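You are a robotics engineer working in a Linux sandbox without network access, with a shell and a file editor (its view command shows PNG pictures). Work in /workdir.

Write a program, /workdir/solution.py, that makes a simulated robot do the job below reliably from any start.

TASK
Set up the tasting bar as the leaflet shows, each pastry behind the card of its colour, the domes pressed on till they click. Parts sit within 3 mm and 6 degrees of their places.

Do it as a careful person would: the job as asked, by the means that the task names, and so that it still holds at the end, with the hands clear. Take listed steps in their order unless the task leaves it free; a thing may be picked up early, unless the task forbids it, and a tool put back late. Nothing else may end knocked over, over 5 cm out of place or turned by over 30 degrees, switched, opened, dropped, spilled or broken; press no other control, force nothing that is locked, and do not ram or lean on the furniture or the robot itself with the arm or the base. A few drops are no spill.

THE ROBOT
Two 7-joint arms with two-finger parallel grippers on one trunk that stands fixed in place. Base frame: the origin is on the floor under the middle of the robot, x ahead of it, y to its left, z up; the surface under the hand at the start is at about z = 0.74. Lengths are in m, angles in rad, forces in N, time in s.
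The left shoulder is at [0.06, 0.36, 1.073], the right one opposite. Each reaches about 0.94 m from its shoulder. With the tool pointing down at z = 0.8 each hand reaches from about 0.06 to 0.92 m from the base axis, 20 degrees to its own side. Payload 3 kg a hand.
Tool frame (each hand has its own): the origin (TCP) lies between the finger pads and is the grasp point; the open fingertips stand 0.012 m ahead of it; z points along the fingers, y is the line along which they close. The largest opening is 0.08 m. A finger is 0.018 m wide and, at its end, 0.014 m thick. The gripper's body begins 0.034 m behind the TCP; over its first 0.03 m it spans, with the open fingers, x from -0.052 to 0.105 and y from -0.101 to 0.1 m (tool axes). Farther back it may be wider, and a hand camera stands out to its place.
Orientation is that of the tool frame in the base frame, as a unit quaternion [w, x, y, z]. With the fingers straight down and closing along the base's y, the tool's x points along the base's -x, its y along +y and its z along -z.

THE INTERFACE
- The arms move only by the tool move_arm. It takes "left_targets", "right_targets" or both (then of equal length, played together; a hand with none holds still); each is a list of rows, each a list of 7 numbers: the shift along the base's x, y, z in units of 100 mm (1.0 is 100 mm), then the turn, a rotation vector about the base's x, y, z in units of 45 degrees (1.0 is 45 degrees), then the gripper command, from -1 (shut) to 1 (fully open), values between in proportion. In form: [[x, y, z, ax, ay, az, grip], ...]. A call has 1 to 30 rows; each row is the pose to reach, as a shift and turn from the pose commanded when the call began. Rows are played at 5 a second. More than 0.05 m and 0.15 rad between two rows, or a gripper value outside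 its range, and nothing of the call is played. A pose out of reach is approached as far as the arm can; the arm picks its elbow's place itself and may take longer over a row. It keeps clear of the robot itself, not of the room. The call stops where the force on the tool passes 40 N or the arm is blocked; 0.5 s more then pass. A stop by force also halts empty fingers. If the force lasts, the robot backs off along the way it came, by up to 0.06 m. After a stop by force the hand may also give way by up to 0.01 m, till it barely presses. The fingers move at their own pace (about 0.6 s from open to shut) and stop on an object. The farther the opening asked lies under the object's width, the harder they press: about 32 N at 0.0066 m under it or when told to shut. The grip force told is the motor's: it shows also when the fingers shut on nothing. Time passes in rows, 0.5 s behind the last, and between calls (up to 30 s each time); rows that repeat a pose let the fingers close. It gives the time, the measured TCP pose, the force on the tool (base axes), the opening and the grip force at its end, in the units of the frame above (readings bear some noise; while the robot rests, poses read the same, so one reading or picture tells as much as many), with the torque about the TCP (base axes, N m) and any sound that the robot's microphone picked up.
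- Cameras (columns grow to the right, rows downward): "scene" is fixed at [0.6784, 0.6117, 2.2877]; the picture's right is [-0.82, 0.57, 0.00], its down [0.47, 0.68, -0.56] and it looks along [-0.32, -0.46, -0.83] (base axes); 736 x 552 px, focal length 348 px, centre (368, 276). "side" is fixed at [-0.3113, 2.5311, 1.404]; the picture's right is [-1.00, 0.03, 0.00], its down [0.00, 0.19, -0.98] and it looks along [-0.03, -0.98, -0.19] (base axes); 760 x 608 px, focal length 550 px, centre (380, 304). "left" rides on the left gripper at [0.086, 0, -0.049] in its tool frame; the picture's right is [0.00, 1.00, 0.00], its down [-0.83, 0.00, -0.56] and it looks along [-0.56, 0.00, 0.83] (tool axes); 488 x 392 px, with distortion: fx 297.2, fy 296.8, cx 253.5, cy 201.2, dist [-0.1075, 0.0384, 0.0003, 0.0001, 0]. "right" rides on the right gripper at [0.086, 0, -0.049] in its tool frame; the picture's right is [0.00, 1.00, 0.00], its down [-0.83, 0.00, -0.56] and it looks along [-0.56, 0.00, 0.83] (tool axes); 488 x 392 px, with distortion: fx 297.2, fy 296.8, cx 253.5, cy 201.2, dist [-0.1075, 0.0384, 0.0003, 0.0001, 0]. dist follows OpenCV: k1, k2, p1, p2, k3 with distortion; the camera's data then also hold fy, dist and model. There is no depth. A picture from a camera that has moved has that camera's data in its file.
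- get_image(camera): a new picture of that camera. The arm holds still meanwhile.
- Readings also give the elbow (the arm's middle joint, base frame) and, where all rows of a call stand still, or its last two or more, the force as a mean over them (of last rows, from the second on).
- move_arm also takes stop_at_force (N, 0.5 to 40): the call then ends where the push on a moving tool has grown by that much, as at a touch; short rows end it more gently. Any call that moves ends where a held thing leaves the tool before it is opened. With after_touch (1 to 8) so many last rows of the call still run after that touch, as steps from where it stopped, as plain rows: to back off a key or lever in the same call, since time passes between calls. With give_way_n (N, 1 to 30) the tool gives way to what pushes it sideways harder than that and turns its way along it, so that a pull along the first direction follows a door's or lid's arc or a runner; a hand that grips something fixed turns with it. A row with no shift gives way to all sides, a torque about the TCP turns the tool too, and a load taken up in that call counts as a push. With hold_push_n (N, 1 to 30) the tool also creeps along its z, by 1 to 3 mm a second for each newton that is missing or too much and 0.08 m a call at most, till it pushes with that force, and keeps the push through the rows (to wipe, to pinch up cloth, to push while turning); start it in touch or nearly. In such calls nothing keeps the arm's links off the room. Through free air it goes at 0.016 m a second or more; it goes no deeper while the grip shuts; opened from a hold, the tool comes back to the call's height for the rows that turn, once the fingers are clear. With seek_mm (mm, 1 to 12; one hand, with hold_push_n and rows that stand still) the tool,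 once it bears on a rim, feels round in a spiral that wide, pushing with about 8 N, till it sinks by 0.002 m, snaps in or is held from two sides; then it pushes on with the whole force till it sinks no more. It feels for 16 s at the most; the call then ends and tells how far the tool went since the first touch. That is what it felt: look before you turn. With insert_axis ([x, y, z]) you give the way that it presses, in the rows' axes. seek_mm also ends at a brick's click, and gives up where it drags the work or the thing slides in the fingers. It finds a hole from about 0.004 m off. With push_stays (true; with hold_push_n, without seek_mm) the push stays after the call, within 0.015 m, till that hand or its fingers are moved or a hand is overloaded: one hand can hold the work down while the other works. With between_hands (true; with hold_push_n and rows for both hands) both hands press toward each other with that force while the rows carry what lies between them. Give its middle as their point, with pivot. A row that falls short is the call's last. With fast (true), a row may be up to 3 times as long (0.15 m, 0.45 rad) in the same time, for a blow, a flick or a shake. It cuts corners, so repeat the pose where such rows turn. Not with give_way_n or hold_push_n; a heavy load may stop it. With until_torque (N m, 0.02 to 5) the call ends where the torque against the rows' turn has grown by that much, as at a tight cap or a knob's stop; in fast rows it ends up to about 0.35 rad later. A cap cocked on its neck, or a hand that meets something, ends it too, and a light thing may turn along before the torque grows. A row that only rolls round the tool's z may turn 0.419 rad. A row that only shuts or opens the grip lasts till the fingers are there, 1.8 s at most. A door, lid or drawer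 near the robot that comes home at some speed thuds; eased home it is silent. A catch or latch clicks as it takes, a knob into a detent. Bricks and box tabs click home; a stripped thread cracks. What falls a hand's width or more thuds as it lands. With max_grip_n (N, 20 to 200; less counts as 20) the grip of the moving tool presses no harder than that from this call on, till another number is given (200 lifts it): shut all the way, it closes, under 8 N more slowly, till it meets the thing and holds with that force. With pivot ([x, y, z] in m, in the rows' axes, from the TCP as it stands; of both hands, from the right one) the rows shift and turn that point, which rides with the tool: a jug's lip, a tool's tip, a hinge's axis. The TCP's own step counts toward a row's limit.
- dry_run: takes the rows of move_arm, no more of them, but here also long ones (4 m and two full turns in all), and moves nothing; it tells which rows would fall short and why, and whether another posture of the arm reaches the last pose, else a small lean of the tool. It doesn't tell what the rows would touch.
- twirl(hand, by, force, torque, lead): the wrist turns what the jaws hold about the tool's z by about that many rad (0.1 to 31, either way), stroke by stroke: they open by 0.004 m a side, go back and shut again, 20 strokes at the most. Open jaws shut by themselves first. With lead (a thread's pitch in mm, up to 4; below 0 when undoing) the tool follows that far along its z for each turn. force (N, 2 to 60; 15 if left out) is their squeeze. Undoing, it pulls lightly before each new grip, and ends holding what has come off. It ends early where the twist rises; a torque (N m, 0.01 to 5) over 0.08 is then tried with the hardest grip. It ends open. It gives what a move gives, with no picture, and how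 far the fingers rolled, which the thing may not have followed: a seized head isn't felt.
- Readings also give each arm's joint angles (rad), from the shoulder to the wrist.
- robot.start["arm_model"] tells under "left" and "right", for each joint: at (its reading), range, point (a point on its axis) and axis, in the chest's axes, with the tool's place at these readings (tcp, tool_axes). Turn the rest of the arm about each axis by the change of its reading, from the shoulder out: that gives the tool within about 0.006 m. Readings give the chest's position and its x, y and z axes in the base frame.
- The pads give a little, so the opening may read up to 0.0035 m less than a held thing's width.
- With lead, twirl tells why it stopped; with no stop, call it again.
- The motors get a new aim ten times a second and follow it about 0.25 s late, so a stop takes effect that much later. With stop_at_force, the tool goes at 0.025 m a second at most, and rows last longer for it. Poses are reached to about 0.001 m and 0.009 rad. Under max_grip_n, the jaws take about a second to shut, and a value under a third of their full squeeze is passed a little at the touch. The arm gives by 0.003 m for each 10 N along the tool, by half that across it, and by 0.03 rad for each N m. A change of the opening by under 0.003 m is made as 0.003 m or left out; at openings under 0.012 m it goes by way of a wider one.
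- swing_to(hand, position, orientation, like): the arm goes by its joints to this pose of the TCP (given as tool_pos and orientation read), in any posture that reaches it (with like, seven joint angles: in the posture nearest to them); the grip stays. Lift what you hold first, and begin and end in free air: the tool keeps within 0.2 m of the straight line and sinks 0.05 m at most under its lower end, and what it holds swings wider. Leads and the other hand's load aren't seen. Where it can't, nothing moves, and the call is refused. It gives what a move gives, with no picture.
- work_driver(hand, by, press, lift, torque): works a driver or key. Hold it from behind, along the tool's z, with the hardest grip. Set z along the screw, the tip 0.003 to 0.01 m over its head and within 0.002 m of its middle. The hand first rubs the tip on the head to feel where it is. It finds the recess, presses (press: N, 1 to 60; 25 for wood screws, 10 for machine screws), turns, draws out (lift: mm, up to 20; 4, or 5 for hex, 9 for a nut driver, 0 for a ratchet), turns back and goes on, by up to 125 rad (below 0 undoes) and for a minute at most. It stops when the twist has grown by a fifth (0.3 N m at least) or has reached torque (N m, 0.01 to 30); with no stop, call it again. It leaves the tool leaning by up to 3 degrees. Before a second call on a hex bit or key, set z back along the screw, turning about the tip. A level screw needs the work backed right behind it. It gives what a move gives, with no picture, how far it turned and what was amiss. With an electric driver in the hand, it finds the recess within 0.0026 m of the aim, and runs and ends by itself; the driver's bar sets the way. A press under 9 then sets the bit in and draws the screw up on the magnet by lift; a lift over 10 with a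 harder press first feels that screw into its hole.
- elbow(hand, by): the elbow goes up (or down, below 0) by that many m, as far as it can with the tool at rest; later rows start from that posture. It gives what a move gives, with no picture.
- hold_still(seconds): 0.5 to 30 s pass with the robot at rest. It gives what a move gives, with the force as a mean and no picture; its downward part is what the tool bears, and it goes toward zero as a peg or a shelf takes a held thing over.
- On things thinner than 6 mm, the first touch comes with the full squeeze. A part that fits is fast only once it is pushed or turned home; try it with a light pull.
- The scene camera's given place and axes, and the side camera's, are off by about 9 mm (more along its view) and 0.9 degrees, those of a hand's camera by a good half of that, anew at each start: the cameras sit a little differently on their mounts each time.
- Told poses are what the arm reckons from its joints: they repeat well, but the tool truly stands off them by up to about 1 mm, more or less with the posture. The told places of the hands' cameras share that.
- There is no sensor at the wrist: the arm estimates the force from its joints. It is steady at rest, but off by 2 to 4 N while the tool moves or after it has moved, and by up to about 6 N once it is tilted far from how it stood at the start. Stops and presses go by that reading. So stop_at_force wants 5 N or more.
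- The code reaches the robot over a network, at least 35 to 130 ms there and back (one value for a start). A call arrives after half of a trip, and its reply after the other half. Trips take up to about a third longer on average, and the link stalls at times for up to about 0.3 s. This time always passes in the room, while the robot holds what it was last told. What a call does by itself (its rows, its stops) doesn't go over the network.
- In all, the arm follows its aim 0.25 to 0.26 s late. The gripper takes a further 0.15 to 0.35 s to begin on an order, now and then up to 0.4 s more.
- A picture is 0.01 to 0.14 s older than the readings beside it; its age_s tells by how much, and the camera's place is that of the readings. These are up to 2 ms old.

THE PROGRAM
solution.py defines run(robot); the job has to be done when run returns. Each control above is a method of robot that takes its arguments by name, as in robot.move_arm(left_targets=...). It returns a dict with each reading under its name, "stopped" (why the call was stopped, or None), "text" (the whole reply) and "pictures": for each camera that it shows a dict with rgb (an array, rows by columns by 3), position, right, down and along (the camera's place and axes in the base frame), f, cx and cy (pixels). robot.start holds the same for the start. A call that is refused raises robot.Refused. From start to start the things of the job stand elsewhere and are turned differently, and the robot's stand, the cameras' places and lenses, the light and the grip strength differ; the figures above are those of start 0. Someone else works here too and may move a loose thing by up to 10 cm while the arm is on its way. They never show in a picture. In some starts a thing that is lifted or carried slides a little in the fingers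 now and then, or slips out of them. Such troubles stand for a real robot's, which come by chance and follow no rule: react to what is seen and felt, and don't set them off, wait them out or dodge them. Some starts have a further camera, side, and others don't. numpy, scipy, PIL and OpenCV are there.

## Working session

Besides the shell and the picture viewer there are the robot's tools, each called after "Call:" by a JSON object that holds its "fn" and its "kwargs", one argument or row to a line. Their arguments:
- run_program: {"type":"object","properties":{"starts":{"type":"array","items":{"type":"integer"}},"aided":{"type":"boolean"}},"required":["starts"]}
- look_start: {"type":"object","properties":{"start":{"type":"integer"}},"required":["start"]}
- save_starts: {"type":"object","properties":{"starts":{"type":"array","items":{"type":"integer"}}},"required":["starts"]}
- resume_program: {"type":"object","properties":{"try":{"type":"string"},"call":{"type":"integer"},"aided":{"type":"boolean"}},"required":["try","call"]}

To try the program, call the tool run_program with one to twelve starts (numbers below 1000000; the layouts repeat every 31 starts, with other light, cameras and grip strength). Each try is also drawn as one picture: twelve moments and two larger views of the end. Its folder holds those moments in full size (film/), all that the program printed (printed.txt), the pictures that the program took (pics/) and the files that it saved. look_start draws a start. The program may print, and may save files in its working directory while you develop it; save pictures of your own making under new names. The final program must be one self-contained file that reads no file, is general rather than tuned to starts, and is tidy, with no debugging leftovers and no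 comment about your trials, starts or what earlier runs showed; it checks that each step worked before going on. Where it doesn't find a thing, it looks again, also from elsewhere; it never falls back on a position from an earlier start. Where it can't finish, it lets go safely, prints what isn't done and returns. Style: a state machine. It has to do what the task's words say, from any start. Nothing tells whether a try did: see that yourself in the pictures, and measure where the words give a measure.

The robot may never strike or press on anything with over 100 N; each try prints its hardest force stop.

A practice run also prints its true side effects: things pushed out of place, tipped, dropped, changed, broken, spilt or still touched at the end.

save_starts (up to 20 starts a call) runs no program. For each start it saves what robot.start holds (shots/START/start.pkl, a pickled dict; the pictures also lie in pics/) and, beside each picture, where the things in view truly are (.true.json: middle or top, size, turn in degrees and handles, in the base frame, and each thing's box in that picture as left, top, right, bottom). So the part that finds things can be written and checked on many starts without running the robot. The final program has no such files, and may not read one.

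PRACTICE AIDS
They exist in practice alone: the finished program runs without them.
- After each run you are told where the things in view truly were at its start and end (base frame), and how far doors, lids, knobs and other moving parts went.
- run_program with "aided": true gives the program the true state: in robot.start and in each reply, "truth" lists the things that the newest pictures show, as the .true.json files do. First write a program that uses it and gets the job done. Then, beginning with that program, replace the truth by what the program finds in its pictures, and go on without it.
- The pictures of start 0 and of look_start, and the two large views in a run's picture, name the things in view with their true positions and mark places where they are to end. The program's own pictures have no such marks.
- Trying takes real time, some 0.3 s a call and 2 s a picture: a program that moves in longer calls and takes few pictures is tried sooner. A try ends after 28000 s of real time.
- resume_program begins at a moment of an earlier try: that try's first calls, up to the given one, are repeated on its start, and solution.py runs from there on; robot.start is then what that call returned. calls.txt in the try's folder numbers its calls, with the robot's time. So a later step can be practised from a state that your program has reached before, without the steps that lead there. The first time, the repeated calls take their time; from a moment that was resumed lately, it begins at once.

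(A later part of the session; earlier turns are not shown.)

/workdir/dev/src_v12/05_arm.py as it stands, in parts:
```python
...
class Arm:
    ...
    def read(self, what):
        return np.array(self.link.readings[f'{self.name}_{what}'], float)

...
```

Call:
{"fn": "run_program", "kwargs": {
  "starts": [356,357,358,359,360,361,362,363,364,365,366,367]
}}

```text
start 356: the program ran to its end; ended at 876 s after 643 calls; force stops 0; side effects: none; picture: runs/060_start356/film.png
truly, at the start (base frame, m): tasting board middle [0.643, -0.032, 0.755], turned -91.0 degrees; sample cup middle [0.515, 0.213, 0.75], turned 22.0 degrees; green bakpia pastry middle [0.812, 0.186, 0.756], turned 90.0 degrees; green flavour card middle [0.78, -0.24, 0.768], turned -90.0 degrees; sample cup middle [0.502, 0.334, 0.75], turned 58.0 degrees; yellow bakpia pastry middle [0.811, 0.306, 0.756], turned 90.0 degrees; yellow flavour card middle [0.78, -0.4, 0.768], turned -90.0 degrees; sample cup middle [0.604, 0.282, 0.75], turned 117.0 degrees; purple bakpia pastry middle [0.813, 0.126, 0.756], turned 90.0 degrees; purple flavour card middle [0.78, -0.16, 0.768], turned -90.0 degrees; sample cup middle [0.712, 0.386, 0.75], turned 27.0 degrees; brown bakpia pastry middle [0.812, 0.246, 0.756], turned 90.0 degrees; brown flavour card middle [0.78, -0.32, 0.768], turned -90.0 degrees; sign rod middle [0.791, 0.007, 0.813], turned 73.0 degrees; sign rod middle [0.77, -0.06, 0.813], turned 73.0 degrees; tasting sign middle [0.446, 0.03, 0.762], turned 38.0 degrees
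truly, at the end (base frame, m): tasting board middle [0.643, -0.032, 0.755], turned -91.0 degrees; sample cup middle [0.646, 0.113, 0.772], turned 21.0 degrees; green bakpia pastry middle [0.646, 0.114, 0.779], turned 89.0 degrees; green flavour card middle [0.594, 0.115, 0.776], turned -91.0 degrees; sample cup middle [0.64, -0.121, 0.772], turned 66.0 degrees; yellow bakpia pastry middle [0.644, 0.036, 0.779], turned 86.0 degrees; yellow flavour card middle [0.593, 0.037, 0.776], turned -91.0 degrees; sample cup middle [0.644, 0.035, 0.772], turned 117.0 degrees; purple bakpia pastry middle [0.642, -0.043, 0.779], turned 89.0 degrees; purple flavour card middle [0.591, -0.042, 0.776], turned -91.0 degrees; sample cup middle [0.642, -0.042, 0.772], turned 25.0 degrees; brown bakpia pastry middle [0.64, -0.121, 0.779], turned 89.0 degrees; brown flavour card middle [0.59, -0.119, 0.776], turned -91.0 degrees; sign rod middle [0.695, -0.133, 0.819], turned 71.0 degrees; sign rod middle [0.7, 0.067, 0.82], turned 71.0 degrees; tasting sign middle [0.697, -0.034, 0.893], turned 88.0 degrees

start 357: the program ran to its end; ended at 901 s after 636 calls; force stops 0; side effects: none; picture: runs/060_start357/film.png
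truly, at the start (base frame, m): tasting board middle [0.686, 0.013, 0.755], turned -91.0 degrees; sample cup middle [0.549, 0.276, 0.75], turned -90.0 degrees; green bakpia pastry middle [0.843, 0.209, 0.756], turned 101.0 degrees; green flavour card middle [0.851, -0.214, 0.768], turned -88.0 degrees; sample cup middle [0.562, 0.398, 0.75], turned -76.0 degrees; yellow bakpia pastry middle [0.821, 0.327, 0.756], turned 101.0 degrees; yellow flavour card middle [0.856, -0.374, 0.768], turned -88.0 degrees; sample cup middle [0.666, 0.303, 0.75], turned 118.0 degrees; purple bakpia pastry middle [0.855, 0.15, 0.756], turned 101.0 degrees; purple flavour card middle [0.848, -0.134, 0.768], turned -88.0 degrees; sample cup middle [0.706, 0.45, 0.75], turned 2.0 degrees; brown bakpia pastry middle [0.832, 0.268, 0.756], turned 101.0 degrees; brown flavour card middle [0.854, -0.294, 0.768], turned -88.0 degrees; sign rod middle [0.834, 0.049, 0.813], turned 82.0 degrees; sign rod middle [0.824, -0.02, 0.813], turned 82.0 degrees; tasting sign middle [0.479, -0.046, 0.762], turned 39.0 degrees
truly, at the end (base frame, m): tasting board middle [0.686, 0.013, 0.755], turned -91.0 degrees; sample cup middle [0.687, 0.08, 0.772], turned -91.0 degrees; green bakpia pastry middle [0.687, 0.157, 0.779], turned 102.0 degrees; green flavour card middle [0.636, 0.158, 0.776], turned -91.0 degrees; sample cup middle [0.685, 0.002, 0.772], turned -77.0 degrees; yellow bakpia pastry middle [0.686, 0.079, 0.779], turned 103.0 degrees; yellow flavour card middle [0.634, 0.08, 0.776], turned -91.0 degrees; sample cup middle [0.687, 0.158, 0.772], turned 118.0 degrees; purple bakpia pastry middle [0.685, 0.002, 0.779], turned 100.0 degrees; purple flavour card middle [0.634, 0.002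, 0.776], turned -91.0 degrees; sample cup middle [0.684, -0.076, 0.772], turned 1.0 degrees; brown bakpia pastry middle [0.684, -0.076, 0.779], turned 105.0 degrees; brown flavour card middle [0.633, -0.075, 0.776], turned -91.0 degrees; sign rod middle [0.742, 0.112, 0.819], turned 79.0 degrees; sign rod middle [0.739, -0.088, 0.82], turned 84.0 degrees; tasting sign middle [0.74, 0.011, 0.893], turned 89.0 degrees

start 358: the program ran to its end; ended at 1067 s after 737 calls; force stops 0; side effects: none; picture: runs/060_start358/film.png
truly, at the start (base frame, m): tasting board middle [0.6, 0.036, 0.755], turned -94.0 degrees; sample cup middle [0.49, 0.324, 0.75], turned 129.0 degrees; green bakpia pastry middle [0.83, 0.265, 0.756], turned 86.0 degrees; green flavour card middle [0.769, -0.129, 0.768], turned -83.0 degrees; sample cup middle [0.645, 0.496, 0.75], turned 155.0 degrees; yellow bakpia pastry middle [0.839, 0.385, 0.756], turned 86.0 degrees; yellow flavour card middle [0.787, -0.288, 0.768], turned -83.0 degrees; sample cup middle [0.719, 0.326, 0.75], turned 101.0 degrees; purple bakpia pastry middle [0.825, 0.205, 0.756], turned 86.0 degrees; purple flavour card middle [0.759, -0.049, 0.768], turned -83.0 degrees; sample cup middle [0.515, 0.421, 0.75], turned -94.0 degrees; brown bakpia pastry middle [0.835, 0.325, 0.756], turned 86.0 degrees; brown flavour card middle [0.778, -0.208, 0.768], turned -83.0 degrees; sign rod middle [0.766, 0.109, 0.813], turned 97.0 degrees; sign rod middle [0.775, 0.04, 0.813], turned 97.0 degrees; tasting sign middle [0.427, 0.14, 0.762], turned -101.0 degrees
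truly, at the end (base frame, m): tasting board middle [0.6, 0.036, 0.755], turned -94.0 degrees; sample cup middle [0.603, 0.102, 0.772], turned 126.0 degrees; green bakpia pastry middle [0.609, 0.18, 0.779], turned 81.0 degrees; green flavour card middle [0.558, 0.183, 0.776], turned -94.0 degrees; sample cup middle [0.599, 0.025, 0.772], turned 151.0 degrees; yellow bakpia pastry middle [0.604, 0.103, 0.779], turned 83.0 degrees; yellow flavour card middle [0.552, 0.106, 0.776], turned -94.0 degrees; sample cup middle [0.609, 0.181, 0.772], turned 97.0 degrees; purple bakpia pastry middle [0.599, 0.024, 0.779], turned 72.0 degrees; purple flavour card middle [0.547, 0.029, 0.776], turned -94.0 degrees; sample cup middle [0.594, -0.053, 0.772], turned -98.0 degrees; brown bakpia pastry middle [0.593, -0.053, 0.779], turned 91.0 degrees; brown flavour card middle [0.542, -0.05, 0.776], turned -94.0 degrees; sign rod middle [0.661, 0.132, 0.82], turned 94.0 degrees; sign rod middle [0.648, -0.068, 0.82], turned 94.0 degrees; tasting sign middle [0.655, 0.031, 0.893], turned -94.0 degrees
brown pastry: slipped out

start 359: the program ran to its end; ended at 989 s after 734 calls; force stops 0; side effects: none; picture: runs/060_start359/film.png
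truly, at the start (base frame, m): tasting board middle [0.681, -0.121, 0.755], turned -94.0 degrees; sample cup middle [0.604, 0.162, 0.75], turned -52.0 degrees; green bakpia pastry middle [0.829, 0.097, 0.756], turned 91.0 degrees; green flavour card middle [0.818, -0.297, 0.768], turned -86.0 degrees; sample cup middle [0.476, 0.247, 0.75], turned -65.0 degrees; yellow bakpia pastry middle [0.827, 0.217, 0.756], turned 91.0 degrees; yellow flavour card middle [0.829, -0.457, 0.768], turned -86.0 degrees; sample cup middle [0.637, 0.417, 0.75], turned 171.0 degrees; purple bakpia pastry middle [0.83, 0.037, 0.756], turned 91.0 degrees; purple flavour card middle [0.812, -0.218, 0.768], turned -86.0 degrees; sample cup middle [0.58, 0.241, 0.75], turned -88.0 degrees; brown bakpia pastry middle [0.828, 0.157, 0.756], turned 91.0 degrees; brown flavour card middle [0.823, -0.377, 0.768], turned -86.0 degrees; sign rod middle [0.83, -0.057, 0.813], turned 79.0 degrees; sign rod middle [0.816, -0.126, 0.813], turned 79.0 degrees; tasting sign middle [0.418, -0.106, 0.762], turned -125.0 degrees
truly, at the end (base frame, m): tasting board middle [0.681, -0.121, 0.755], turned -94.0 degrees; sample cup middle [0.69, 0.024, 0.772], turned -56.0 degrees; green bakpia pastry middle [0.691, 0.024, 0.779], turned 89.0 degrees; green flavour card middle [0.639, 0.027, 0.776], turned -94.0 degrees; sample cup middle [0.68, -0.131, 0.772], turned -69.0 degrees; yellow bakpia pastry middle [0.685, -0.054, 0.779], turned 90.0 degrees; yellow flavour card middle [0.633, -0.05, 0.776], turned -94.0 degrees; sample cup middle [0.674, -0.209, 0.772], turned 166.0 degrees; purple bakpia pastry middle [0.68, -0.131, 0.779], turned 89.0 degrees; purple flavour card middle [0.627, -0.128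, 0.776], turned -94.0 degrees; sample cup middle [0.686, -0.054, 0.772], turned -93.0 degrees; brown bakpia pastry middle [0.674, -0.21, 0.779], turned 86.0 degrees; brown flavour card middle [0.623, -0.206, 0.776], turned -94.0 degrees; sign rod middle [0.728, -0.225, 0.819], turned 75.0 degrees; sign rod middle [0.742, -0.025, 0.819], turned 75.0 degrees; tasting sign middle [0.735, -0.125, 0.892], turned -94.0 degrees

start 360: the program ran to its end; ended at 1145 s after 833 calls; force stops 0; side effects: none; picture: runs/060_start360/film.png
truly, at the start (base frame, m): tasting board middle [0.608, 0.188, 0.755], turned -91.0 degrees; sample cup middle [0.66, 0.447, 0.75], turned 97.0 degrees; green bakpia pastry middle [0.756, 0.357, 0.756], turned 85.0 degrees; green flavour card middle [0.78, -0.04, 0.768], turned -90.0 degrees; sample cup middle [0.894, 0.332, 0.75], turned 179.0 degrees; yellow bakpia pastry middle [0.766, 0.477, 0.756], turned 85.0 degrees; yellow flavour card middle [0.78, -0.2, 0.768], turned -90.0 degrees; sample cup middle [0.372, 0.548, 0.75], turned 140.0 degrees; purple bakpia pastry middle [0.751, 0.297, 0.756], turned 85.0 degrees; purple flavour card middle [0.78, 0.04, 0.768], turned -90.0 degrees; sample cup middle [0.379, 0.263, 0.75], turned -148.0 degrees; brown bakpia pastry middle [0.761, 0.417, 0.756], turned 85.0 degrees; brown flavour card middle [0.78, -0.12, 0.768], turned -90.0 degrees; sign rod middle [0.741, 0.197, 0.813], turned 105.0 degrees; sign rod middle [0.759, 0.13, 0.813], turned 105.0 degrees; tasting sign middle [0.504, 0.162, 0.762], turned -89.0 degrees
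truly, at the end (base frame, m): tasting board middle [0.608, 0.188, 0.755], turned -91.0 degrees; sample cup middle [0.61, 0.333, 0.772], turned 96.0 degrees; green bakpia pastry middle [0.61, 0.333, 0.779], turned 85.0 degrees; green flavour card middle [0.56, 0.334, 0.776], turned -91.0 degrees; sample cup middle [0.606, 0.099, 0.772], turned -90.0 degrees; yellow bakpia pastry middle [0.609, 0.255, 0.779], turned 83.0 degrees; yellow flavour card middle [0.557, 0.255, 0.776], turned -91.0 degrees; sample cup middle [0.607, 0.176, 0.772], turned 137.0 degrees; purple bakpia pastry middle [0.608, 0.177, 0.779], turned 83.0 degrees; purple flavour card middle [0.555, 0.178, 0.776], turned -91.0 degrees; sample cup middle [0.608, 0.255, 0.772], turned -148.0 degrees; brown bakpia pastry middle [0.606, 0.099, 0.779], turned 84.0 degrees; brown flavour card middle [0.555, 0.1, 0.776], turned -91.0 degrees; sign rod middle [0.664, 0.287, 0.82], turned 102.0 degrees; sign rod middle [0.66, 0.087, 0.82], turned 101.0 degrees; tasting sign middle [0.663, 0.188, 0.893], turned -91.0 degrees
cup: not between the fingers
dome: has not clicked

start 361: the program ran to its end; ended at 905 s after 669 calls; force stops 0; side effects: none; picture: runs/060_start361/film.png
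truly, at the start (base frame, m): tasting board middle [0.627, 0.025, 0.755], turned -91.0 degrees; sample cup middle [0.391, 0.364, 0.75], turned -135.0 degrees; green bakpia pastry middle [0.771, 0.224, 0.756], turned 91.0 degrees; green flavour card middle [0.77, -0.201, 0.768], turned -88.0 degrees; sample cup middle [0.394, 0.183, 0.75], turned 81.0 degrees; yellow bakpia pastry middle [0.77, 0.344, 0.756], turned 91.0 degrees; yellow flavour card middle [0.775, -0.361, 0.768], turned -88.0 degrees; sample cup middle [0.902, 0.272, 0.75], turned 58.0 degrees; purple bakpia pastry middle [0.772, 0.164, 0.756], turned 91.0 degrees; purple flavour card middle [0.768, -0.121, 0.768], turned -88.0 degrees; sample cup middle [0.605, 0.396, 0.75], turned 7.0 degrees; brown bakpia pastry middle [0.771, 0.284, 0.756], turned 91.0 degrees; brown flavour card middle [0.773, -0.281, 0.768], turned -88.0 degrees; sign rod middle [0.812, 0.074, 0.813], turned 100.0 degrees; sign rod middle [0.825, 0.005, 0.813], turned 100.0 degrees; tasting sign middle [0.415, 0.052, 0.762], turned -39.0 degrees
truly, at the end (base frame, m): tasting board middle [0.627, 0.025, 0.755], turned -91.0 degrees; sample cup middle [0.627, 0.015, 0.772], turned -134.0 degrees; green bakpia pastry middle [0.63, 0.171, 0.779], turned 90.0 degrees; green flavour card middle [0.579, 0.172, 0.776], turned -91.0 degrees; sample cup middle [0.628, 0.093, 0.772], turned 82.0 degrees; yellow bakpia pastry middle [0.628, 0.093, 0.779], turned 84.0 degrees; yellow flavour card middle [0.576, 0.093, 0.776], turned -91.0 degrees; sample cup middle [0.626, -0.063, 0.772], turned 56.0 degrees; purple bakpia pastry middle [0.627, 0.014, 0.779], turned 91.0 degrees; purple flavour card middle [0.576, 0.015, 0.776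], turned -91.0 degrees; sample cup middle [0.63, 0.169, 0.772], turned 6.0 degrees; brown bakpia pastry middle [0.625, -0.063, 0.779], turned 94.0 degrees; brown flavour card middle [0.574, -0.062, 0.776], turned -91.0 degrees; sign rod middle [0.684, 0.124, 0.819], turned 98.0 degrees; sign rod middle [0.68, -0.076, 0.82], turned 99.0 degrees; tasting sign middle [0.682, 0.025, 0.893], turned -91.0 degrees

start 362: the program ran to its end; ended at 834 s after 619 calls; force stops 0; side effects: none; picture: runs/060_start362/film.png
truly, at the start (base frame, m): tasting board middle [0.695, 0.012, 0.755], turned -91.0 degrees; sample cup middle [0.482, 0.107, 0.75], turned -39.0 degrees; green bakpia pastry middle [0.854, 0.276, 0.756], turned 91.0 degrees; green flavour card middle [0.83, -0.14, 0.768], turned -90.0 degrees; sample cup middle [0.648, 0.377, 0.75], turned -144.0 degrees; yellow bakpia pastry middle [0.853, 0.396, 0.756], turned 91.0 degrees; yellow flavour card middle [0.83, -0.3, 0.768], turned -90.0 degrees; sample cup middle [0.463, 0.276, 0.75], turned -171.0 degrees; purple bakpia pastry middle [0.855, 0.216, 0.756], turned 91.0 degrees; purple flavour card middle [0.83, -0.06, 0.768], turned -90.0 degrees; sample cup middle [0.645, 0.529, 0.75], turned -73.0 degrees; brown bakpia pastry middle [0.853, 0.336, 0.756], turned 91.0 degrees; brown flavour card middle [0.83, -0.22, 0.768], turned -90.0 degrees; sign rod middle [0.866, 0.124, 0.813], turned 83.0 degrees; sign rod middle [0.857, 0.054, 0.813], turned 83.0 degrees; tasting sign middle [0.562, 0.24, 0.762], turned -90.0 degrees
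truly, at the end (base frame, m): tasting board middle [0.695, 0.012, 0.755], turned -91.0 degrees; sample cup middle [0.695, 0.079, 0.772], turned -39.0 degrees; green bakpia pastry middle [0.698, 0.157, 0.779], turned 92.0 degrees; green flavour card middle [0.646, 0.158, 0.776], turned -91.0 degrees; sample cup middle [0.697, 0.157, 0.772], turned -147.0 degrees; yellow bakpia pastry middle [0.696, 0.079, 0.779], turned 92.0 degrees; yellow flavour card middle [0.645, 0.08, 0.776], turned -91.0 degrees; sample cup middle [0.694, 0.001, 0.772], turned -172.0 degrees; purple bakpia pastry middle [0.694, 0.001, 0.779], turned 90.0 degrees; purple flavour card middle [0.642, 0.002, 0.776], turned -91.0 degrees; sample cup middle [0.693, -0.078, 0.772], turned -75.0 degrees; brown bakpia pastry middle [0.693, -0.077, 0.779], turned 91.0 degrees; brown flavour card middle [0.642, -0.076, 0.776], turned -92.0 degrees; sign rod middle [0.752, 0.111, 0.82], turned 82.0 degrees; sign rod middle [0.748, -0.089, 0.819], turned 79.0 degrees; tasting sign middle [0.75, 0.012, 0.893], turned -91.0 degrees

start 363: the program ran to its end; ended at 983 s after 692 calls; force stops 0; side effects: taste bakpia4 broken; picture: runs/060_start363/film.png
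truly, at the start (base frame, m): tasting board middle [0.689, -0.109, 0.755], turned -91.0 degrees; sample cup middle [0.691, 0.169, 0.75], turned 146.0 degrees; green bakpia pastry middle [0.856, 0.066, 0.756], turned 101.0 degrees; green flavour card middle [0.83, -0.34, 0.768], turned -90.0 degrees; sample cup middle [0.743, 0.347, 0.75], turned 61.0 degrees; yellow bakpia pastry middle [0.832, 0.184, 0.756], turned 101.0 degrees; yellow flavour card middle [0.83, -0.5, 0.768], turned -90.0 degrees; sample cup middle [0.493, -0.027, 0.75], turned -147.0 degrees; purple bakpia pastry middle [0.868, 0.007, 0.756], turned 101.0 degrees; purple flavour card middle [0.83, -0.26, 0.768], turned -90.0 degrees; sample cup middle [0.504, 0.104, 0.75], turned -119.0 degrees; brown bakpia pastry middle [0.844, 0.125, 0.756], turned 101.0 degrees; brown flavour card middle [0.83, -0.42, 0.768], turned -90.0 degrees; sign rod middle [0.833, -0.098, 0.813], turned 89.0 degrees; sign rod middle [0.831, -0.168, 0.813], turned 89.0 degrees; tasting sign middle [0.454, -0.165, 0.762], turned 22.0 degrees
truly, at the end (base frame, m): tasting board middle [0.689, -0.109, 0.755], turned -91.0 degrees; sample cup middle [0.688, -0.121, 0.772], turned 140.0 degrees; green bakpia pastry middle [0.692, 0.037, 0.779], turned 154.0 degrees; green flavour card middle [0.639, 0.036, 0.776], turned -91.0 degrees; sample cup middle [0.687, -0.198, 0.772], turned 60.0 degrees; yellow bakpia pastry middle [0.69, -0.042, 0.779], turned 101.0 degrees; yellow flavour card middle [0.638, -0.041, 0.776], turned -91.0 degrees; sample cup middle [0.689, -0.042, 0.772], turned -149.0 degrees; purple bakpia pastry middle [0.689, -0.121, 0.779], turned 152.0 degrees; purple flavour card middle [0.637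, -0.12, 0.776], turned -91.0 degrees; sample cup middle [0.691, 0.036, 0.772], turned -121.0 degrees; brown bakpia pastry middle [0.688, -0.198, 0.779], turned 101.0 degrees; brown flavour card middle [0.637, -0.197, 0.776], turned -91.0 degrees; sign rod middle [0.745, -0.01, 0.82], turned 86.0 degrees; sign rod middle [0.743, -0.21, 0.82], turned 86.0 degrees; tasting sign middle [0.744, -0.111, 0.893], turned 89.0 degrees
green pastry: slipped out

start 364: the program ran to its end; ended at 1270 s after 865 calls; force stops 0; side effects: none; picture: runs/060_start364/film.png
truly, at the start (base frame, m): tasting board middle [0.607, 0.096, 0.755], turned -93.0 degrees; sample cup middle [0.38, 0.203, 0.75], turned 120.0 degrees; green bakpia pastry middle [0.756, 0.251, 0.756], turned 90.0 degrees; green flavour card middle [0.786, -0.149, 0.768], turned -88.0 degrees; sample cup middle [0.639, 0.441, 0.75], turned 1.0 degrees; yellow bakpia pastry middle [0.756, 0.371, 0.756], turned 90.0 degrees; yellow flavour card middle [0.791, -0.309, 0.768], turned -88.0 degrees; sample cup middle [0.857, 0.368, 0.75], turned 15.0 degrees; purple bakpia pastry middle [0.756, 0.191, 0.756], turned 90.0 degrees; purple flavour card middle [0.783, -0.069, 0.768], turned -88.0 degrees; sample cup middle [0.901, 0.091, 0.75], turned -138.0 degrees; brown bakpia pastry middle [0.756, 0.311, 0.756], turned 90.0 degrees; brown flavour card middle [0.789, -0.229, 0.768], turned -88.0 degrees; sign rod middle [0.809, 0.096, 0.813], turned 84.0 degrees; sign rod middle [0.802, 0.026, 0.813], turned 84.0 degrees; tasting sign middle [0.459, 0.017, 0.762], turned 88.0 degrees
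truly, at the end (base frame, m): tasting board middle [0.607, 0.097, 0.755], turned -93.0 degrees; sample cup middle [0.61, 0.164, 0.772], turned 116.0 degrees; green bakpia pastry middle [0.615, 0.241, 0.779], turned 81.0 degrees; green flavour card middle [0.563, 0.244, 0.776], turned -93.0 degrees; sample cup middle [0.615, 0.241, 0.772], turned -3.0 degrees; yellow bakpia pastry middle [0.61, 0.163, 0.779], turned 82.0 degrees; yellow flavour card middle [0.559, 0.167, 0.776], turned -94.0 degrees; sample cup middle [0.606, 0.086, 0.772], turned 21.0 degrees; purple bakpia pastry middle [0.606, 0.086, 0.779], turned 82.0 degrees; purple flavour card middle [0.554, 0.089, 0.776], turned -93.0 degrees; sample cup middle [0.602, 0.008, 0.772], turned -72.0 degrees; brown bakpia pastry middle [0.601, 0.008, 0.779], turned 82.0 degrees; brown flavour card middle [0.55, 0.011, 0.776], turned -93.0 degrees; sign rod middle [0.668, 0.193, 0.82], turned 79.0 degrees; sign rod middle [0.656, -0.007, 0.82], turned 39.0 degrees; tasting sign middle [0.661, 0.094, 0.893], turned 87.0 degrees
purple pastry: slipped out
brown pastry: slipped out

start 365: the program ran to its end; ended at 858 s after 637 calls; force stops 0; side effects: none; picture: runs/060_start365/film.png
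truly, at the start (base frame, m): tasting board middle [0.609, 0.014, 0.755], turned -91.0 degrees; sample cup middle [0.42, -0.026, 0.75], turned 36.0 degrees; green bakpia pastry middle [0.8, 0.247, 0.756], turned 75.0 degrees; green flavour card middle [0.738, -0.183, 0.768], turned -94.0 degrees; sample cup middle [0.51, 0.311, 0.75], turned 146.0 degrees; yellow bakpia pastry middle [0.83, 0.363, 0.756], turned 75.0 degrees; yellow flavour card middle [0.727, -0.343, 0.768], turned -94.0 degrees; sample cup middle [0.613, 0.281, 0.75], turned 170.0 degrees; purple bakpia pastry middle [0.784, 0.189, 0.756], turned 75.0 degrees; purple flavour card middle [0.743, -0.103, 0.768], turned -94.0 degrees; sample cup middle [0.563, 0.487, 0.75], turned -150.0 degrees; brown bakpia pastry middle [0.815, 0.305, 0.756], turned 75.0 degrees; brown flavour card middle [0.733, -0.263, 0.768], turned -94.0 degrees; sign rod middle [0.804, -0.002, 0.813], turned 93.0 degrees; sign rod middle [0.807, -0.072, 0.813], turned 93.0 degrees; tasting sign middle [0.5, 0.017, 0.762], turned -90.0 degrees
truly, at the end (base frame, m): tasting board middle [0.609, 0.014, 0.755], turned -91.0 degrees; sample cup middle [0.609, 0.003, 0.772], turned 34.0 degrees; green bakpia pastry middle [0.611, 0.158, 0.779], turned 74.0 degrees; green flavour card middle [0.56, 0.16, 0.776], turned -91.0 degrees; sample cup middle [0.61, 0.081, 0.772], turned 145.0 degrees; yellow bakpia pastry middle [0.61, 0.081, 0.779], turned 74.0 degrees; yellow flavour card middle [0.559, 0.082, 0.776], turned -91.0 degrees; sample cup middle [0.611, 0.159, 0.772], turned 168.0 degrees; purple bakpia pastry middle [0.609, 0.002, 0.779], turned 74.0 degrees; purple flavour card middle [0.556, 0.004, 0.776], turned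 -91.0 degrees; sample cup middle [0.607, -0.075, 0.772], turned -149.0 degrees; brown bakpia pastry middle [0.607, -0.075, 0.779], turned 74.0 degrees; brown flavour card middle [0.555, -0.074, 0.776], turned -91.0 degrees; sign rod middle [0.666, 0.113, 0.819], turned 92.0 degrees; sign rod middle [0.662, -0.087, 0.819], turned 93.0 degrees; tasting sign middle [0.664, 0.012, 0.892], turned -91.0 degrees

start 366: the program ran to its end; ended at 919 s after 683 calls; force stops 0; side effects: none; picture: runs/060_start366/film.png
truly, at the start (base frame, m): tasting board middle [0.629, -0.015, 0.755], turned -88.0 degrees; sample cup middle [0.475, 0.126, 0.75], turned 66.0 degrees; green bakpia pastry middle [0.799, 0.189, 0.756], turned 90.0 degrees; green flavour card middle [0.778, -0.229, 0.768], turned -89.0 degrees; sample cup middle [0.689, 0.275, 0.75], turned 147.0 degrees; yellow bakpia pastry middle [0.8, 0.309, 0.756], turned 90.0 degrees; yellow flavour card middle [0.782, -0.389, 0.768], turned -89.0 degrees; sample cup middle [0.855, 0.01, 0.75], turned 41.0 degrees; purple bakpia pastry middle [0.799, 0.129, 0.756], turned 90.0 degrees; purple flavour card middle [0.776, -0.149, 0.768], turned -89.0 degrees; sample cup middle [0.63, 0.389, 0.75], turned -29.0 degrees; brown bakpia pastry middle [0.8, 0.249, 0.756], turned 90.0 degrees; brown flavour card middle [0.78, -0.309, 0.768], turned -89.0 degrees; sign rod middle [0.779, 0.016, 0.813], turned 83.0 degrees; sign rod middle [0.77, -0.053, 0.813], turned 83.0 degrees; tasting sign middle [0.434, -0.141, 0.762], turned 107.0 degrees
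truly, at the end (base frame, m): tasting board middle [0.629, -0.015, 0.755], turned -88.0 degrees; sample cup middle [0.622, 0.13, 0.772], turned 69.0 degrees; green bakpia pastry middle [0.622, 0.129, 0.779], turned 91.0 degrees; green flavour card middle [0.571, 0.127, 0.776], turned -88.0 degrees; sample cup middle [0.629, -0.026, 0.772], turned 150.0 degrees; yellow bakpia pastry middle [0.625, 0.052, 0.779], turned 86.0 degrees; yellow flavour card middle [0.575, 0.049, 0.776], turned -88.0 degrees; sample cup middle [0.632, -0.104, 0.772], turned 64.0 degrees; purple bakpia pastry middle [0.629, -0.025, 0.779], turned 90.0 degrees; purple flavour card middle [0.577, -0.028, 0.776], turned -88.0 degrees; sample cup middle [0.625, 0.052, 0.772], turned -28.0 degrees; brown bakpia pastry middle [0.631, -0.103, 0.779], turned 87.0 degrees; brown flavour card middle [0.58, -0.106, 0.776], turned -88.0 degrees; sign rod middle [0.679, 0.087, 0.82], turned 83.0 degrees; sign rod middle [0.688, -0.112, 0.819], turned 84.0 degrees; tasting sign middle [0.683, -0.012, 0.893], turned 93.0 degrees

start 367: the program ran to its end; ended at 1207 s after 823 calls; force stops 0; side effects: none; picture: runs/060_start367/film.png
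truly, at the start (base frame, m): tasting board middle [0.644, 0.037, 0.755], turned -91.0 degrees; sample cup middle [0.406, 0.162, 0.75], turned -53.0 degrees; green bakpia pastry middle [0.897, 0.176, 0.756], turned 78.0 degrees; green flavour card middle [0.763, -0.174, 0.768], turned -87.0 degrees; sample cup middle [0.559, 0.495, 0.75], turned -125.0 degrees; yellow bakpia pastry middle [0.921, 0.293, 0.756], turned 78.0 degrees; yellow flavour card middle [0.77, -0.334, 0.768], turned -87.0 degrees; sample cup middle [0.613, 0.36, 0.75], turned 52.0 degrees; purple bakpia pastry middle [0.884, 0.117, 0.756], turned 78.0 degrees; purple flavour card middle [0.759, -0.094, 0.768], turned -87.0 degrees; sample cup middle [0.516, 0.351, 0.75], turned -140.0 degrees; brown bakpia pastry middle [0.909, 0.235, 0.756], turned 78.0 degrees; brown flavour card middle [0.766, -0.254, 0.768], turned -87.0 degrees; sign rod middle [0.789, 0.084, 0.813], turned 84.0 degrees; sign rod middle [0.781, 0.015, 0.813], turned 84.0 degrees; tasting sign middle [0.505, 0.023, 0.762], turned -73.0 degrees
truly, at the end (base frame, m): tasting board middle [0.644, 0.037, 0.755], turned -91.0 degrees; sample cup middle [0.642, -0.052, 0.772], turned -54.0 degrees; green bakpia pastry middle [0.647, 0.183, 0.779], turned 77.0 degrees; green flavour card middle [0.594, 0.183, 0.776], turned -91.0 degrees; sample cup middle [0.646, 0.183, 0.772], turned -124.0 degrees; yellow bakpia pastry middle [0.646, 0.105, 0.779], turned 109.0 degrees; yellow flavour card middle [0.594, 0.106, 0.776], turned -91.0 degrees; sample cup middle [0.645, 0.105, 0.772], turned 51.0 degrees; purple bakpia pastry middle [0.644, 0.027, 0.779], turned 117.0 degrees; purple flavour card middle [0.591, 0.028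, 0.776], turned -91.0 degrees; sample cup middle [0.643, 0.026, 0.772], turned -137.0 degrees; brown bakpia pastry middle [0.643, -0.051, 0.779], turned 76.0 degrees; brown flavour card middle [0.59, -0.05, 0.776], turned -91.0 degrees; sign rod middle [0.701, 0.136, 0.819], turned 80.0 degrees; sign rod middle [0.697, -0.063, 0.819], turned 80.0 degrees; tasting sign middle [0.699, 0.037, 0.892], turned -91.0 degrees
cup: slipped out
cup: not where it was
```

```bash
cd /workdir; for r in runs/060_*; do mkdir -p $r/pix; cp $r/pics/* $r/pix/; done; cat tmp/dm.py; echo ----; cat tmp/tr.py; echo ----; cat tmp/end58.py | cut -c1-260; timeout 560 python3 tmp/dm.py 060_start356 060_start357 060_start358 060_start359 060_start360 060_start361
```

```text
"dm.py RUN.. : domes and pot measured in the last survey of a run without a log; crops -> tmp/a.png"
import sys,glob,os,json,re
src=open('/workdir/dev/final_057.py').read(); exec(src)
SEAT=Frame((0.086,0,-0.049),np.array([[0,1,0],[-0.829,0,-0.559],[-0.559,0,0.829]]).T)
def pic(f):
    d=json.load(open(f[:-4]+'.json')); d['rgb']=cv2.imread(f)[:,:,::-1].copy(); return d
tiles=[]
for run in sys.argv[1:]:
    fs=sorted([f for f in glob.glob(f'/workdir/runs/{run}/pix/*.png') if not os.path.basename(f).startswith('000')],key=lambda f:int(os.path.basename(f).split('_')[0]))
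    cams={}
    def view(f):
        p=pic(f); n=f[:-4].split('_')[-1]
        if n not in cams: cams[n]=Camera(p,told_frame(p)@SEAT.inverse())
        v=View(p,cams[n],0.08); v.rgb=p['rgb']; return v
    first=[view(f) for f in fs[:12]]
    own=[[v for v in first if v.camera is c] for c in cams.values()]
    for vs in own:
        vs[0].camera.correction[:3]=find_pads(vs)
        for v in vs: v.update()
    coarse=spot_board(first); fits=[calibrate(vs,coarse) for vs in own]
    sc=Scene(); sc.board=upright((*fits[0].frame.origin[:2],TABLE_Z),fits[0].frame.yaw)
    for seat in sc.seats: sc.put(next(p for p in sc.parts if seat.takes(p) and not p.seat),seat,None)
    last=[view(f) for f in fs[-12:]]; o=[]
    for c in cams.values():
        vs=[v for v in last if v.camera is c]
        b=fit_body([v.without(sc.part_solids()) for v in vs],board_outline,sc.board,(.01,.01,.003,0,0,.05),(6,3,2)).frame; sc.move_board(b); row=[]
        for p in sc.parts:
            if isinstance(p,(Dome,Pot)):
                f=sc.measure(p,vs,p.frame,(6,3,2),rise=0.005); row.append(np.r_[(b.local(f.frame.origin)-p.seat.frame.origin)*1e3,f.count*f.share])
        o.append(row)
    o=np.array(o); m=(o[...,:3]*o[...,3:]).sum(0)/o[...,3:].sum(0)
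    print(run,'pot, domes (x,y,z mm):',' | '.join('%.1f,%.1f,%.1f'%tuple(e) for e in m))
    pts=sc.board(corners((-.2,.2),(-.075,.075),(.03,.08)))
    v=max(last,key=lambda v:(v.sees(v.project(pts)).sum(),-np.linalg.norm(v.place-sc.board.origin)))
    u,w=np.meshgrid(np.linspace(-.23,.23,690),np.linspace(.13,-.1,345))
    t=sample(v.rgb,v.project(sc.board(np.dstack([u,w,0*u+.045]))))[:,:,::-1].copy(); cv2.putText(t,run,(5,20),0,.6,(0,0,255),2); tiles.append(t)
cv2.imwrite('/workdir/tmp/a.png',np.vstack([np.hstack(tiles[i:i+2]) for i in range(0,len(tiles),2)]))
----
"tr.py RUN.. : the last picture before each mid-job survey of a run without a log -> tmp/a.png"
import sys,glob,os,json,cv2,numpy as np
tiles=[]
for run in sys.argv[1:]:
    fs=sorted([f for f in glob.glob(f'/workdir/runs/{run}/pix/*.png') if not os.path.basename(f).startswith('000')],key=lambda f:int(os.path.basename(f).split('_')[0]))
    P=np.array([json.load(open(f[:-4]+'.json'))['position'] for f in fs])
    st=[i for i in range(1,len(fs)) if np.linalg.norm(P[i]-P[0])<0.01][:-1]
    msg=[l.strip() for l in open(f'/workdir/runs/{run}/printed.txt')]
    print(run,msg,[(os.path.basename(fs[i-1]),P[i-1].round(3).tolist()) for i in st])
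    for k,i in enumerate(st):
        t=cv2.imread(fs[i-1]); cv2.putText(t,run[-3:]+' '+(msg[k] if k<len(msg) else '?'),(5,20),0,.6,(0,0,255),2); tiles.append(t)
while len(tiles)%3: tiles.append(0*tiles[0])
cv2.imwrite('/workdir/tmp/a.png',np.vstack([np.hstack(tiles[i:i+3]) for i in range(0,len(tiles),3)]))
----
import numpy as np, math
from scipy.optimize import least_squares
# board(x,y,yaw); per flavour: cup, pastry, card(x,y,yaw); rods; sign(x,y,yaw)   [mm], copied from the run's report
D={
344:((605,22,-87),[(605,10),(597,167),(546,164,-88),(601,89),(602,89),(549,86,-87),(597,167),(604,11),(553,9,-87),(609,-66),(608,-67),(558,-69,-87)],[(655,125),(664,-75)],(659,24,-87)),
345:((613,45,94),[(622,-99),(623,-100),(673,-96,94),(607,135),(617,-20),(668,-18,94),(617,-22),(613,56),(663,59,94),(612,56),(607,134),(658,138,93)],[(565,-58),(551,141)],(558,41,-86)),
346:((620,53,-93),[(622,121),(625,198),(574,200,-93),(615,-36),(622,121),(571,122,-93),(619,43),(619,42),(566,45,-93),(626,199),(615,-36),(564,-33,-93)],[(679,151),(670,-49)],(674,51,-92)),
347:((628,-43,-92),[(630,24),(633,102),(582,104,-92),(625,-132),(630,24),(578,26,-92),(628,-54),(628,-54),(576,-53,-92),(632,101),(625,-132),(574,-130,-92)],[(686,55),(679,-145)],(683,-46,88)),
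348:((633,53,-89),[(634,-36),(629,198),(579,196,-89),(629,197),(631,119),(579,118,-89),(632,41),(633,41),(580,41,-89),(631,119),(635,-36),(582,-38,-89)],[(686,154),(690,-46)],(688,55,-89)),
349:((647,-110,-90),[(647,-43),(647,35),(595,35,-90),(647,-199),(647,-43),(724,-328,-94),(647,-120),(648,-121),(595,-121,-90),(648,34),(647,-199),(595,-199,-90)],[(702,-10),(702,-210)],(703,-109,-90)),
350:((628,-104,-88),[(631,-194),(622,42),(572,39,-88),(623,40),(626,-38),(574,-39,-88),(625,-38),(628,-115),(575,-117,-88),(628,-116),(631,-193),(579,-195,-89)],[(680,-2),(687,-202)],(683,-102,92)),
351:((574,-7,-97),[(573,-19),(592,137),(540,142,-97),(564,-95),(582,60),(531,65,-96),(581,59),(572,-18),(522,-13,-97),(591,137),(564,-96),(513,-89,-97)],[(616,-113),(640,85)],(628,-13,-97)),
352:((615,-11,-93),[(618,55),(623,134),(571,136,-93),(622,133),(619,56),(566,58,-93),(610,-100),(615,-22),(562,-20,-93),(614,-23),(611,-100),(559,-97,-93)],[(675,86),(665,-113)],(670,-14,-93)),
353:((667,75,-94),[(676,220),(676,220),(625,223,-94),(662,-14),(672,142),(620,146,-94),(667,64),(666,64),(614,68,-94),(672,143),(661,-13),(609,-10,-94)],[(715,-28),(729,171)],(722,72,-94)),
354:((647,-165,-89),[(646,-176),(646,-19),(594,-21,-89),(646,-98),(646,-98),(594,-98,-89),(644,-20),(648,-175),(596,-176,-89),(648,-254),(648,-254),(597,-254,-89)],[(701,-64),(704,-264)],(702,-164,91)),
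355:((642,154,-91),[(645,299),(645,299),(593,300,-91),(643,221),(643,221),(593,222,-91),(640,64),(642,143),(591,144,-91),(642,143),(640,65),(589,66,-91)],[(699,253),(695,53)],(697,152,-91))}
W=(-145,-67,11,89)
for s,(b,t,rods,sg) in D.items():
    def errs(p):
        a=math.radians(p[2]); R=np.array([[math.cos(a),-math.sin(a)],[math.sin(a),math.cos(a)]])
        L=lambda q:(np.array(q[:2])-p[:2])@R
        near=lambda q,T:min((L(q)-x for x in T),key=np.linalg.norm)
        return dict(cup=[near(q,[(w,0) for w in W]) for q in t[0::3]],pastry=[L(q)-(w,0) for q,w in zip(t[1::3],W)],card=[L(q)-(w,-52) for q,w in zip(t[2::3],W)],rod=[near(q,[(-100,55),(100,55)]) for q in rods],sign=[L(sg)-(0,55)])
    b=np.array(b,float); raw=errs(b)
    p=least_squares(lambda p:np.ravel(errs(p)['cup']+errs(p)['rod']),b,bounds=(b-.5,b+.5)).x; fit=errs(p)
    f=lambda e:' '.join('%s %.1f'%(k,max(map(np.linalg.norm,v))) for k,v in e.items())
    print(s,'as printed:',f(raw),'| board within its rounding:',f(fit),'| yaw',max(abs((q[2]-b[2]+90)%180-90) for q in t[2::3]+[sg]))
060_start356 pot, domes (x,y,z mm): 0.8,0.5,0.5 | 0.2,-0.1,-1.1 | 0.0,-0.4,-1.3 | -0.9,-0.3,-1.1 | 0.2,-0.3,-0.9
060_start357 pot, domes (x,y,z mm): -0.3,0.2,1.5 | 0.1,0.2,-0.6 | 0.1,0.3,-0.3 | -0.9,-0.4,-0.2 | -0.9,-0.7,-0.0
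060_start358 pot, domes (x,y,z mm): -0.1,1.0,0.9 | -1.0,0.3,-1.6 | 0.1,-0.6,-1.3 | -0.3,-0.2,-1.1 | -0.6,0.0,-0.6
060_start359 pot, domes (x,y,z mm): 0.0,1.2,0.8 | 0.3,-0.3,-1.1 | -0.1,1.1,-1.1 | -1.0,0.6,-0.6 | -0.2,0.6,-0.9
060_start360 pot, domes (x,y,z mm): -0.3,0.3,1.4 | -0.2,0.1,-1.1 | 0.1,-0.6,-1.2 | 0.0,0.1,-1.4 | -0.8,0.3,-1.1
060_start361 pot, domes (x,y,z mm): -0.5,-0.1,0.9 | 0.8,0.2,-0.9 | -0.8,-0.3,-1.3 | -0.7,-0.2,-1.1 | -1.0,0.5,-0.9
```

View /workdir/tmp/a.png

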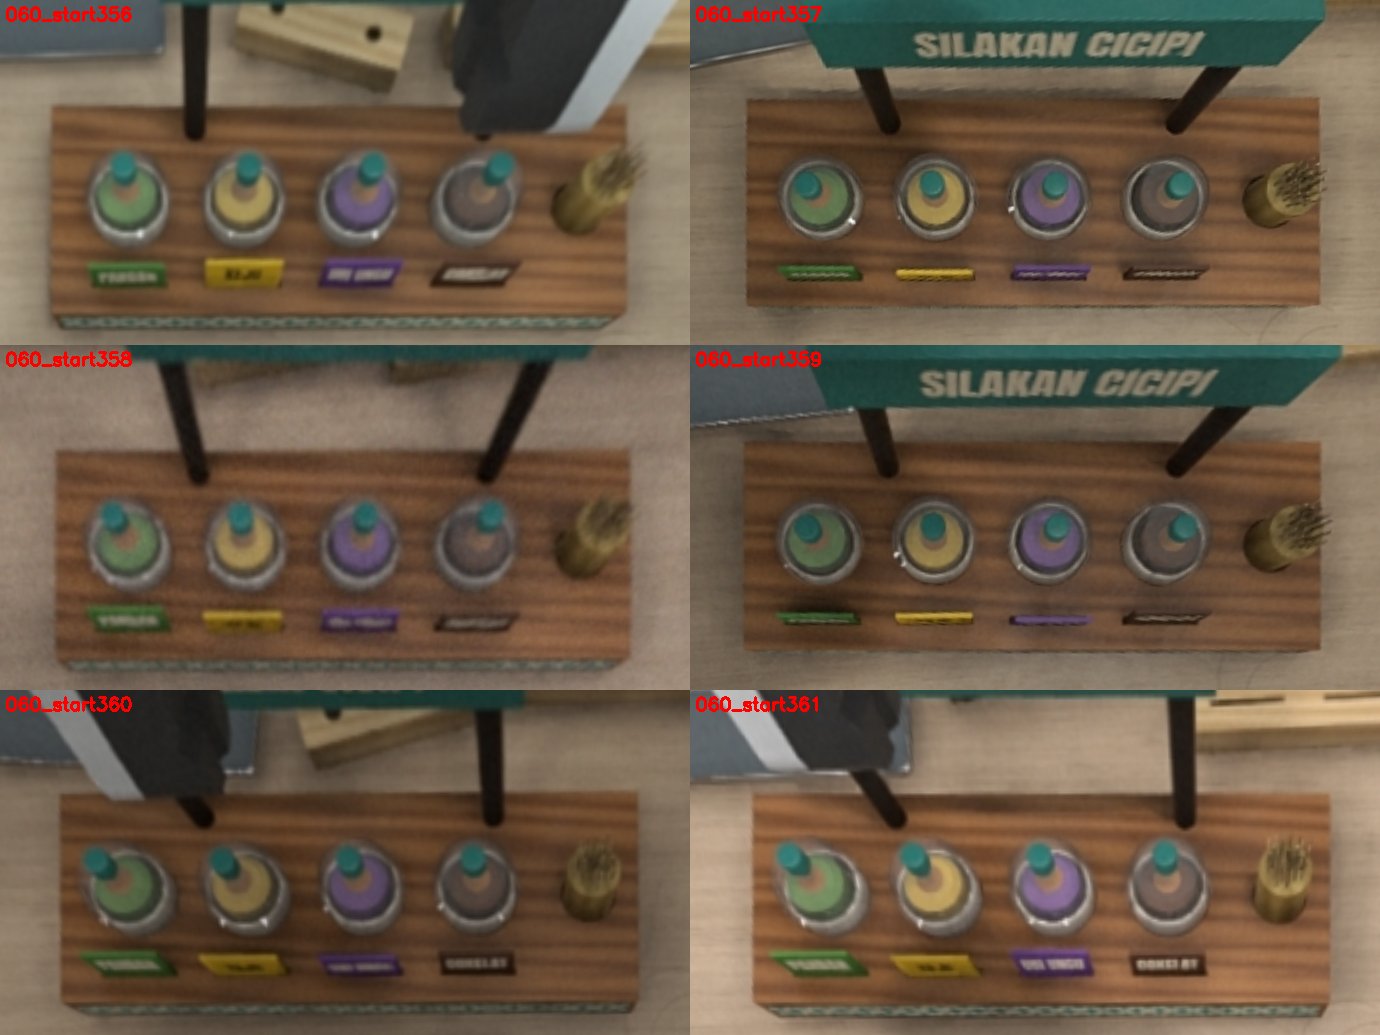

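```bash
cd /workdir; timeout 560 python3 tmp/dm.py 060_start362 060_start363 060_start364 060_start365 060_start366 060_start367
python3 - <<'EOF'
s=open('/workdir/tmp/end58.py').read()
D='''D={
356:((643,-32,-91),[(646,113),(646,114),(594,115,-91),(640,-121),(644,36),(593,37,-91),(644,35),(642,-43),(591,-42,-91),(642,-42),(640,-121),(590,-119,-91)],[(695,-133),(700,67)],(697,-34,88)),
357:((686,13,-91),[(687,80),(687,157),(636,158,-91),(685,2),(686,79),(634,80,-91),(687,158),(685,2),(634,2,-91),(684,-76),(684,-76),(633,-75,-91)],[(742,112),(739,-88)],(740,11,89)),
358:((600,36,-94),[(603,102),(609,180),(558,183,-94),(599,25),(604,103),(552,106,-94),(609,181),(599,24),(547,29,-94),(594,-53),(593,-53),(542,-50,-94)],[(661,132),(648,-68)],(655,31,-94)),
359:((681,-121,-94),[(690,24),(691,24),(639,27,-94),(680,-131),(685,-54),(633,-50,-94),(674,-209),(680,-131),(627,-128,-94),(686,-54),(674,-210),(623,-206,-94)],[(728,-225),(742,-25)],(735,-125,-94)),
360:((608,188,-91),[(610,333),(610,333),(560,334,-91),(606,99),(609,255),(557,255,-91),(607,176),(608,177),(555,178,-91),(608,255),(606,99),(555,100,-91)],[(664,287),(660,87)],(663,188,-91)),
361:((627,25,-91),[(627,15),(630,171),(579,172,-91),(628,93),(628,93),(576,93,-91),(626,-63),(627,14),(576,15,-91),(630,169),(625,-63),(574,-62,-91)],[(684,124),(680,-76)],(682,25,-91)),
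362:((695,12,-91),[(695,79),(698,157),(646,158,-91),(697,157),(696,79),(645,80,-91),(694,1),(694,1),(642,2,-91),(693,-78),(693,-77),(642,-76,-92)],[(752,111),(748,-89)],(750,12,-91)),
363:((689,-109,-91),[(688,-121),(692,37),(639,36,-91),(687,-198),(690,-42),(638,-41,-91),(689,-42),(689,-121),(637,-120,-91),(691,36),(688,-198),(637,-197,-91)],[(745,-10),(743,-210)],(744,-111,89)),
364:((607,97,-93),[(610,164),(615,241),(563,244,-93),(615,241),(610,163),(559,167,-94),(606,86),(606,86),(554,89,-93),(602,8),(601,8),(550,11,-93)],[(668,193),(656,-7)],(661,94,87)),
365:((609,14,-91),[(609,3),(611,158),(560,160,-91),(610,81),(610,81),(559,82,-91),(611,159),(609,2),(556,4,-91),(607,-75),(607,-75),(555,-74,-91)],[(666,113),(662,-87)],(664,12,-91)),
366:((629,-15,-88),[(622,130),(622,129),(571,127,-88),(629,-26),(625,52),(575,49,-88),(632,-104),(629,-25),(577,-28,-88),(625,52),(631,-103),(580,-106,-88)],[(679,87),(688,-112)],(683,-12,93)),
367:((644,37,-91),[(642,-52),(647,183),(594,183,-91),(646,183),(646,105),(594,106,-91),(645,105),(644,27),(591,28,-91),(643,26),(643,-51),(590,-50,-91)],[(701,136),(697,-63)],(699,37,-91))}
'''
open('/workdir/tmp/end60.py','w').write(s[:s.index('D={')]+D+s[s.index('W=(-145'):])
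EOF
python3 tmp/end60.py
```

```text
060_start362 pot, domes (x,y,z mm): -0.0,1.2,0.9 | -0.7,-0.7,-0.7 | -0.4,-0.8,-0.7 | -0.6,-0.8,-0.8 | 0.1,-0.5,-0.7
060_start363 pot, domes (x,y,z mm): 0.6,0.7,0.3 | -0.4,0.3,-1.0 | -0.6,-0.5,-1.0 | 0.0,-0.4,-1.0 | -0.6,-0.6,-0.8
060_start364 pot, domes (x,y,z mm): -0.6,1.0,1.0 | -0.4,-0.5,-1.6 | -0.5,-0.5,-1.3 | -0.2,-0.7,-1.3 | -0.3,0.5,-1.0
060_start365 pot, domes (x,y,z mm): -0.1,1.0,0.6 | 0.1,-0.6,-0.9 | -0.3,-0.6,-1.0 | -0.3,0.2,-1.2 | -0.5,-0.3,-1.1
060_start366 pot, domes (x,y,z mm): 0.4,-0.4,1.0 | -0.0,-0.5,-1.3 | -0.4,-0.6,-1.3 | -0.5,-0.4,-1.3 | 0.0,-0.1,-0.9
060_start367 pot, domes (x,y,z mm): -0.8,0.3,0.8 | -0.4,-0.5,-1.3 | -0.5,-0.2,-1.0 | -0.1,-0.7,-1.2 | -0.1,0.0,-1.3
356 as printed: cup 1.4 pastry 1.4 card 1.4 rod 1.2 sign 1.4 | board within its rounding: cup 0.7 pastry 0.8 card 1.7 rod 0.1 sign 1.0 | yaw 1.0
357 as printed: cup 1.5 pastry 1.8 card 1.5 rod 0.7 sign 1.4 | board within its rounding: cup 0.6 pastry 1.1 card 0.9 rod 0.2 sign 1.2 | yaw 0.0
358 as printed: cup 1.9 pastry 1.3 card 1.3 rod 0.8 sign 1.2 | board within its rounding: cup 1.0 pastry 0.8 card 1.3 rod 0.4 sign 1.3 | yaw 0.0
359 as printed: cup 1.2 pastry 1.0 card 1.4 rod 1.0 sign 0.9 | board within its rounding: cup 0.8 pastry 0.7 card 0.9 rod 0.8 sign 0.6 | yaw 0.0
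360 as printed: cup 1.3 pastry 0.5 card 1.5 rod 1.2 sign 1.0 | board within its rounding: cup 0.9 pastry 0.7 card 2.0 rod 0.8 sign 1.2 | yaw 0.0
361 as printed: cup 1.1 pastry 1.1 card 1.8 rod 0.3 sign 1.0 | board within its rounding: cup 1.3 pastry 0.8 card 1.3 rod 0.4 sign 0.7 | yaw 0.0
362 as printed: cup 1.2 pastry 0.8 card 0.8 rod 0.3 sign 1.0 | board within its rounding: cup 0.8 pastry 1.0 card 1.4 rod 0.8 sign 1.2 | yaw 1.0
363 as printed: cup 1.3 pastry 1.1 card 1.5 rod 0.8 sign 1.0 | board within its rounding: cup 0.9 pastry 1.9 card 1.7 rod 0.8 sign 1.1 | yaw 0.0
364 as printed: cup 0.9 pastry 1.3 card 0.6 rod 1.4 sign 0.9 | board within its rounding: cup 0.8 pastry 0.8 card 0.6 rod 0.6 sign 0.9 | yaw 1.0
365 as printed: cup 0.5 pastry 1.1 card 0.8 rod 0.3 sign 1.0 | board within its rounding: cup 0.4 pastry 1.1 card 1.0 rod 0.4 sign 1.0 | yaw 0.0
366 as printed: cup 1.9 pastry 2.1 card 1.5 rod 1.5 sign 1.4 | board within its rounding: cup 0.6 pastry 1.6 card 1.6 rod 0.5 sign 0.7 | yaw 1.0
367 as printed: cup 1.2 pastry 1.3 card 1.4 rod 1.0 sign 1.0 | board within its rounding: cup 0.7 pastry 1.2 card 1.2 rod 0.7 sign 0.6 | yaw 0.0
```

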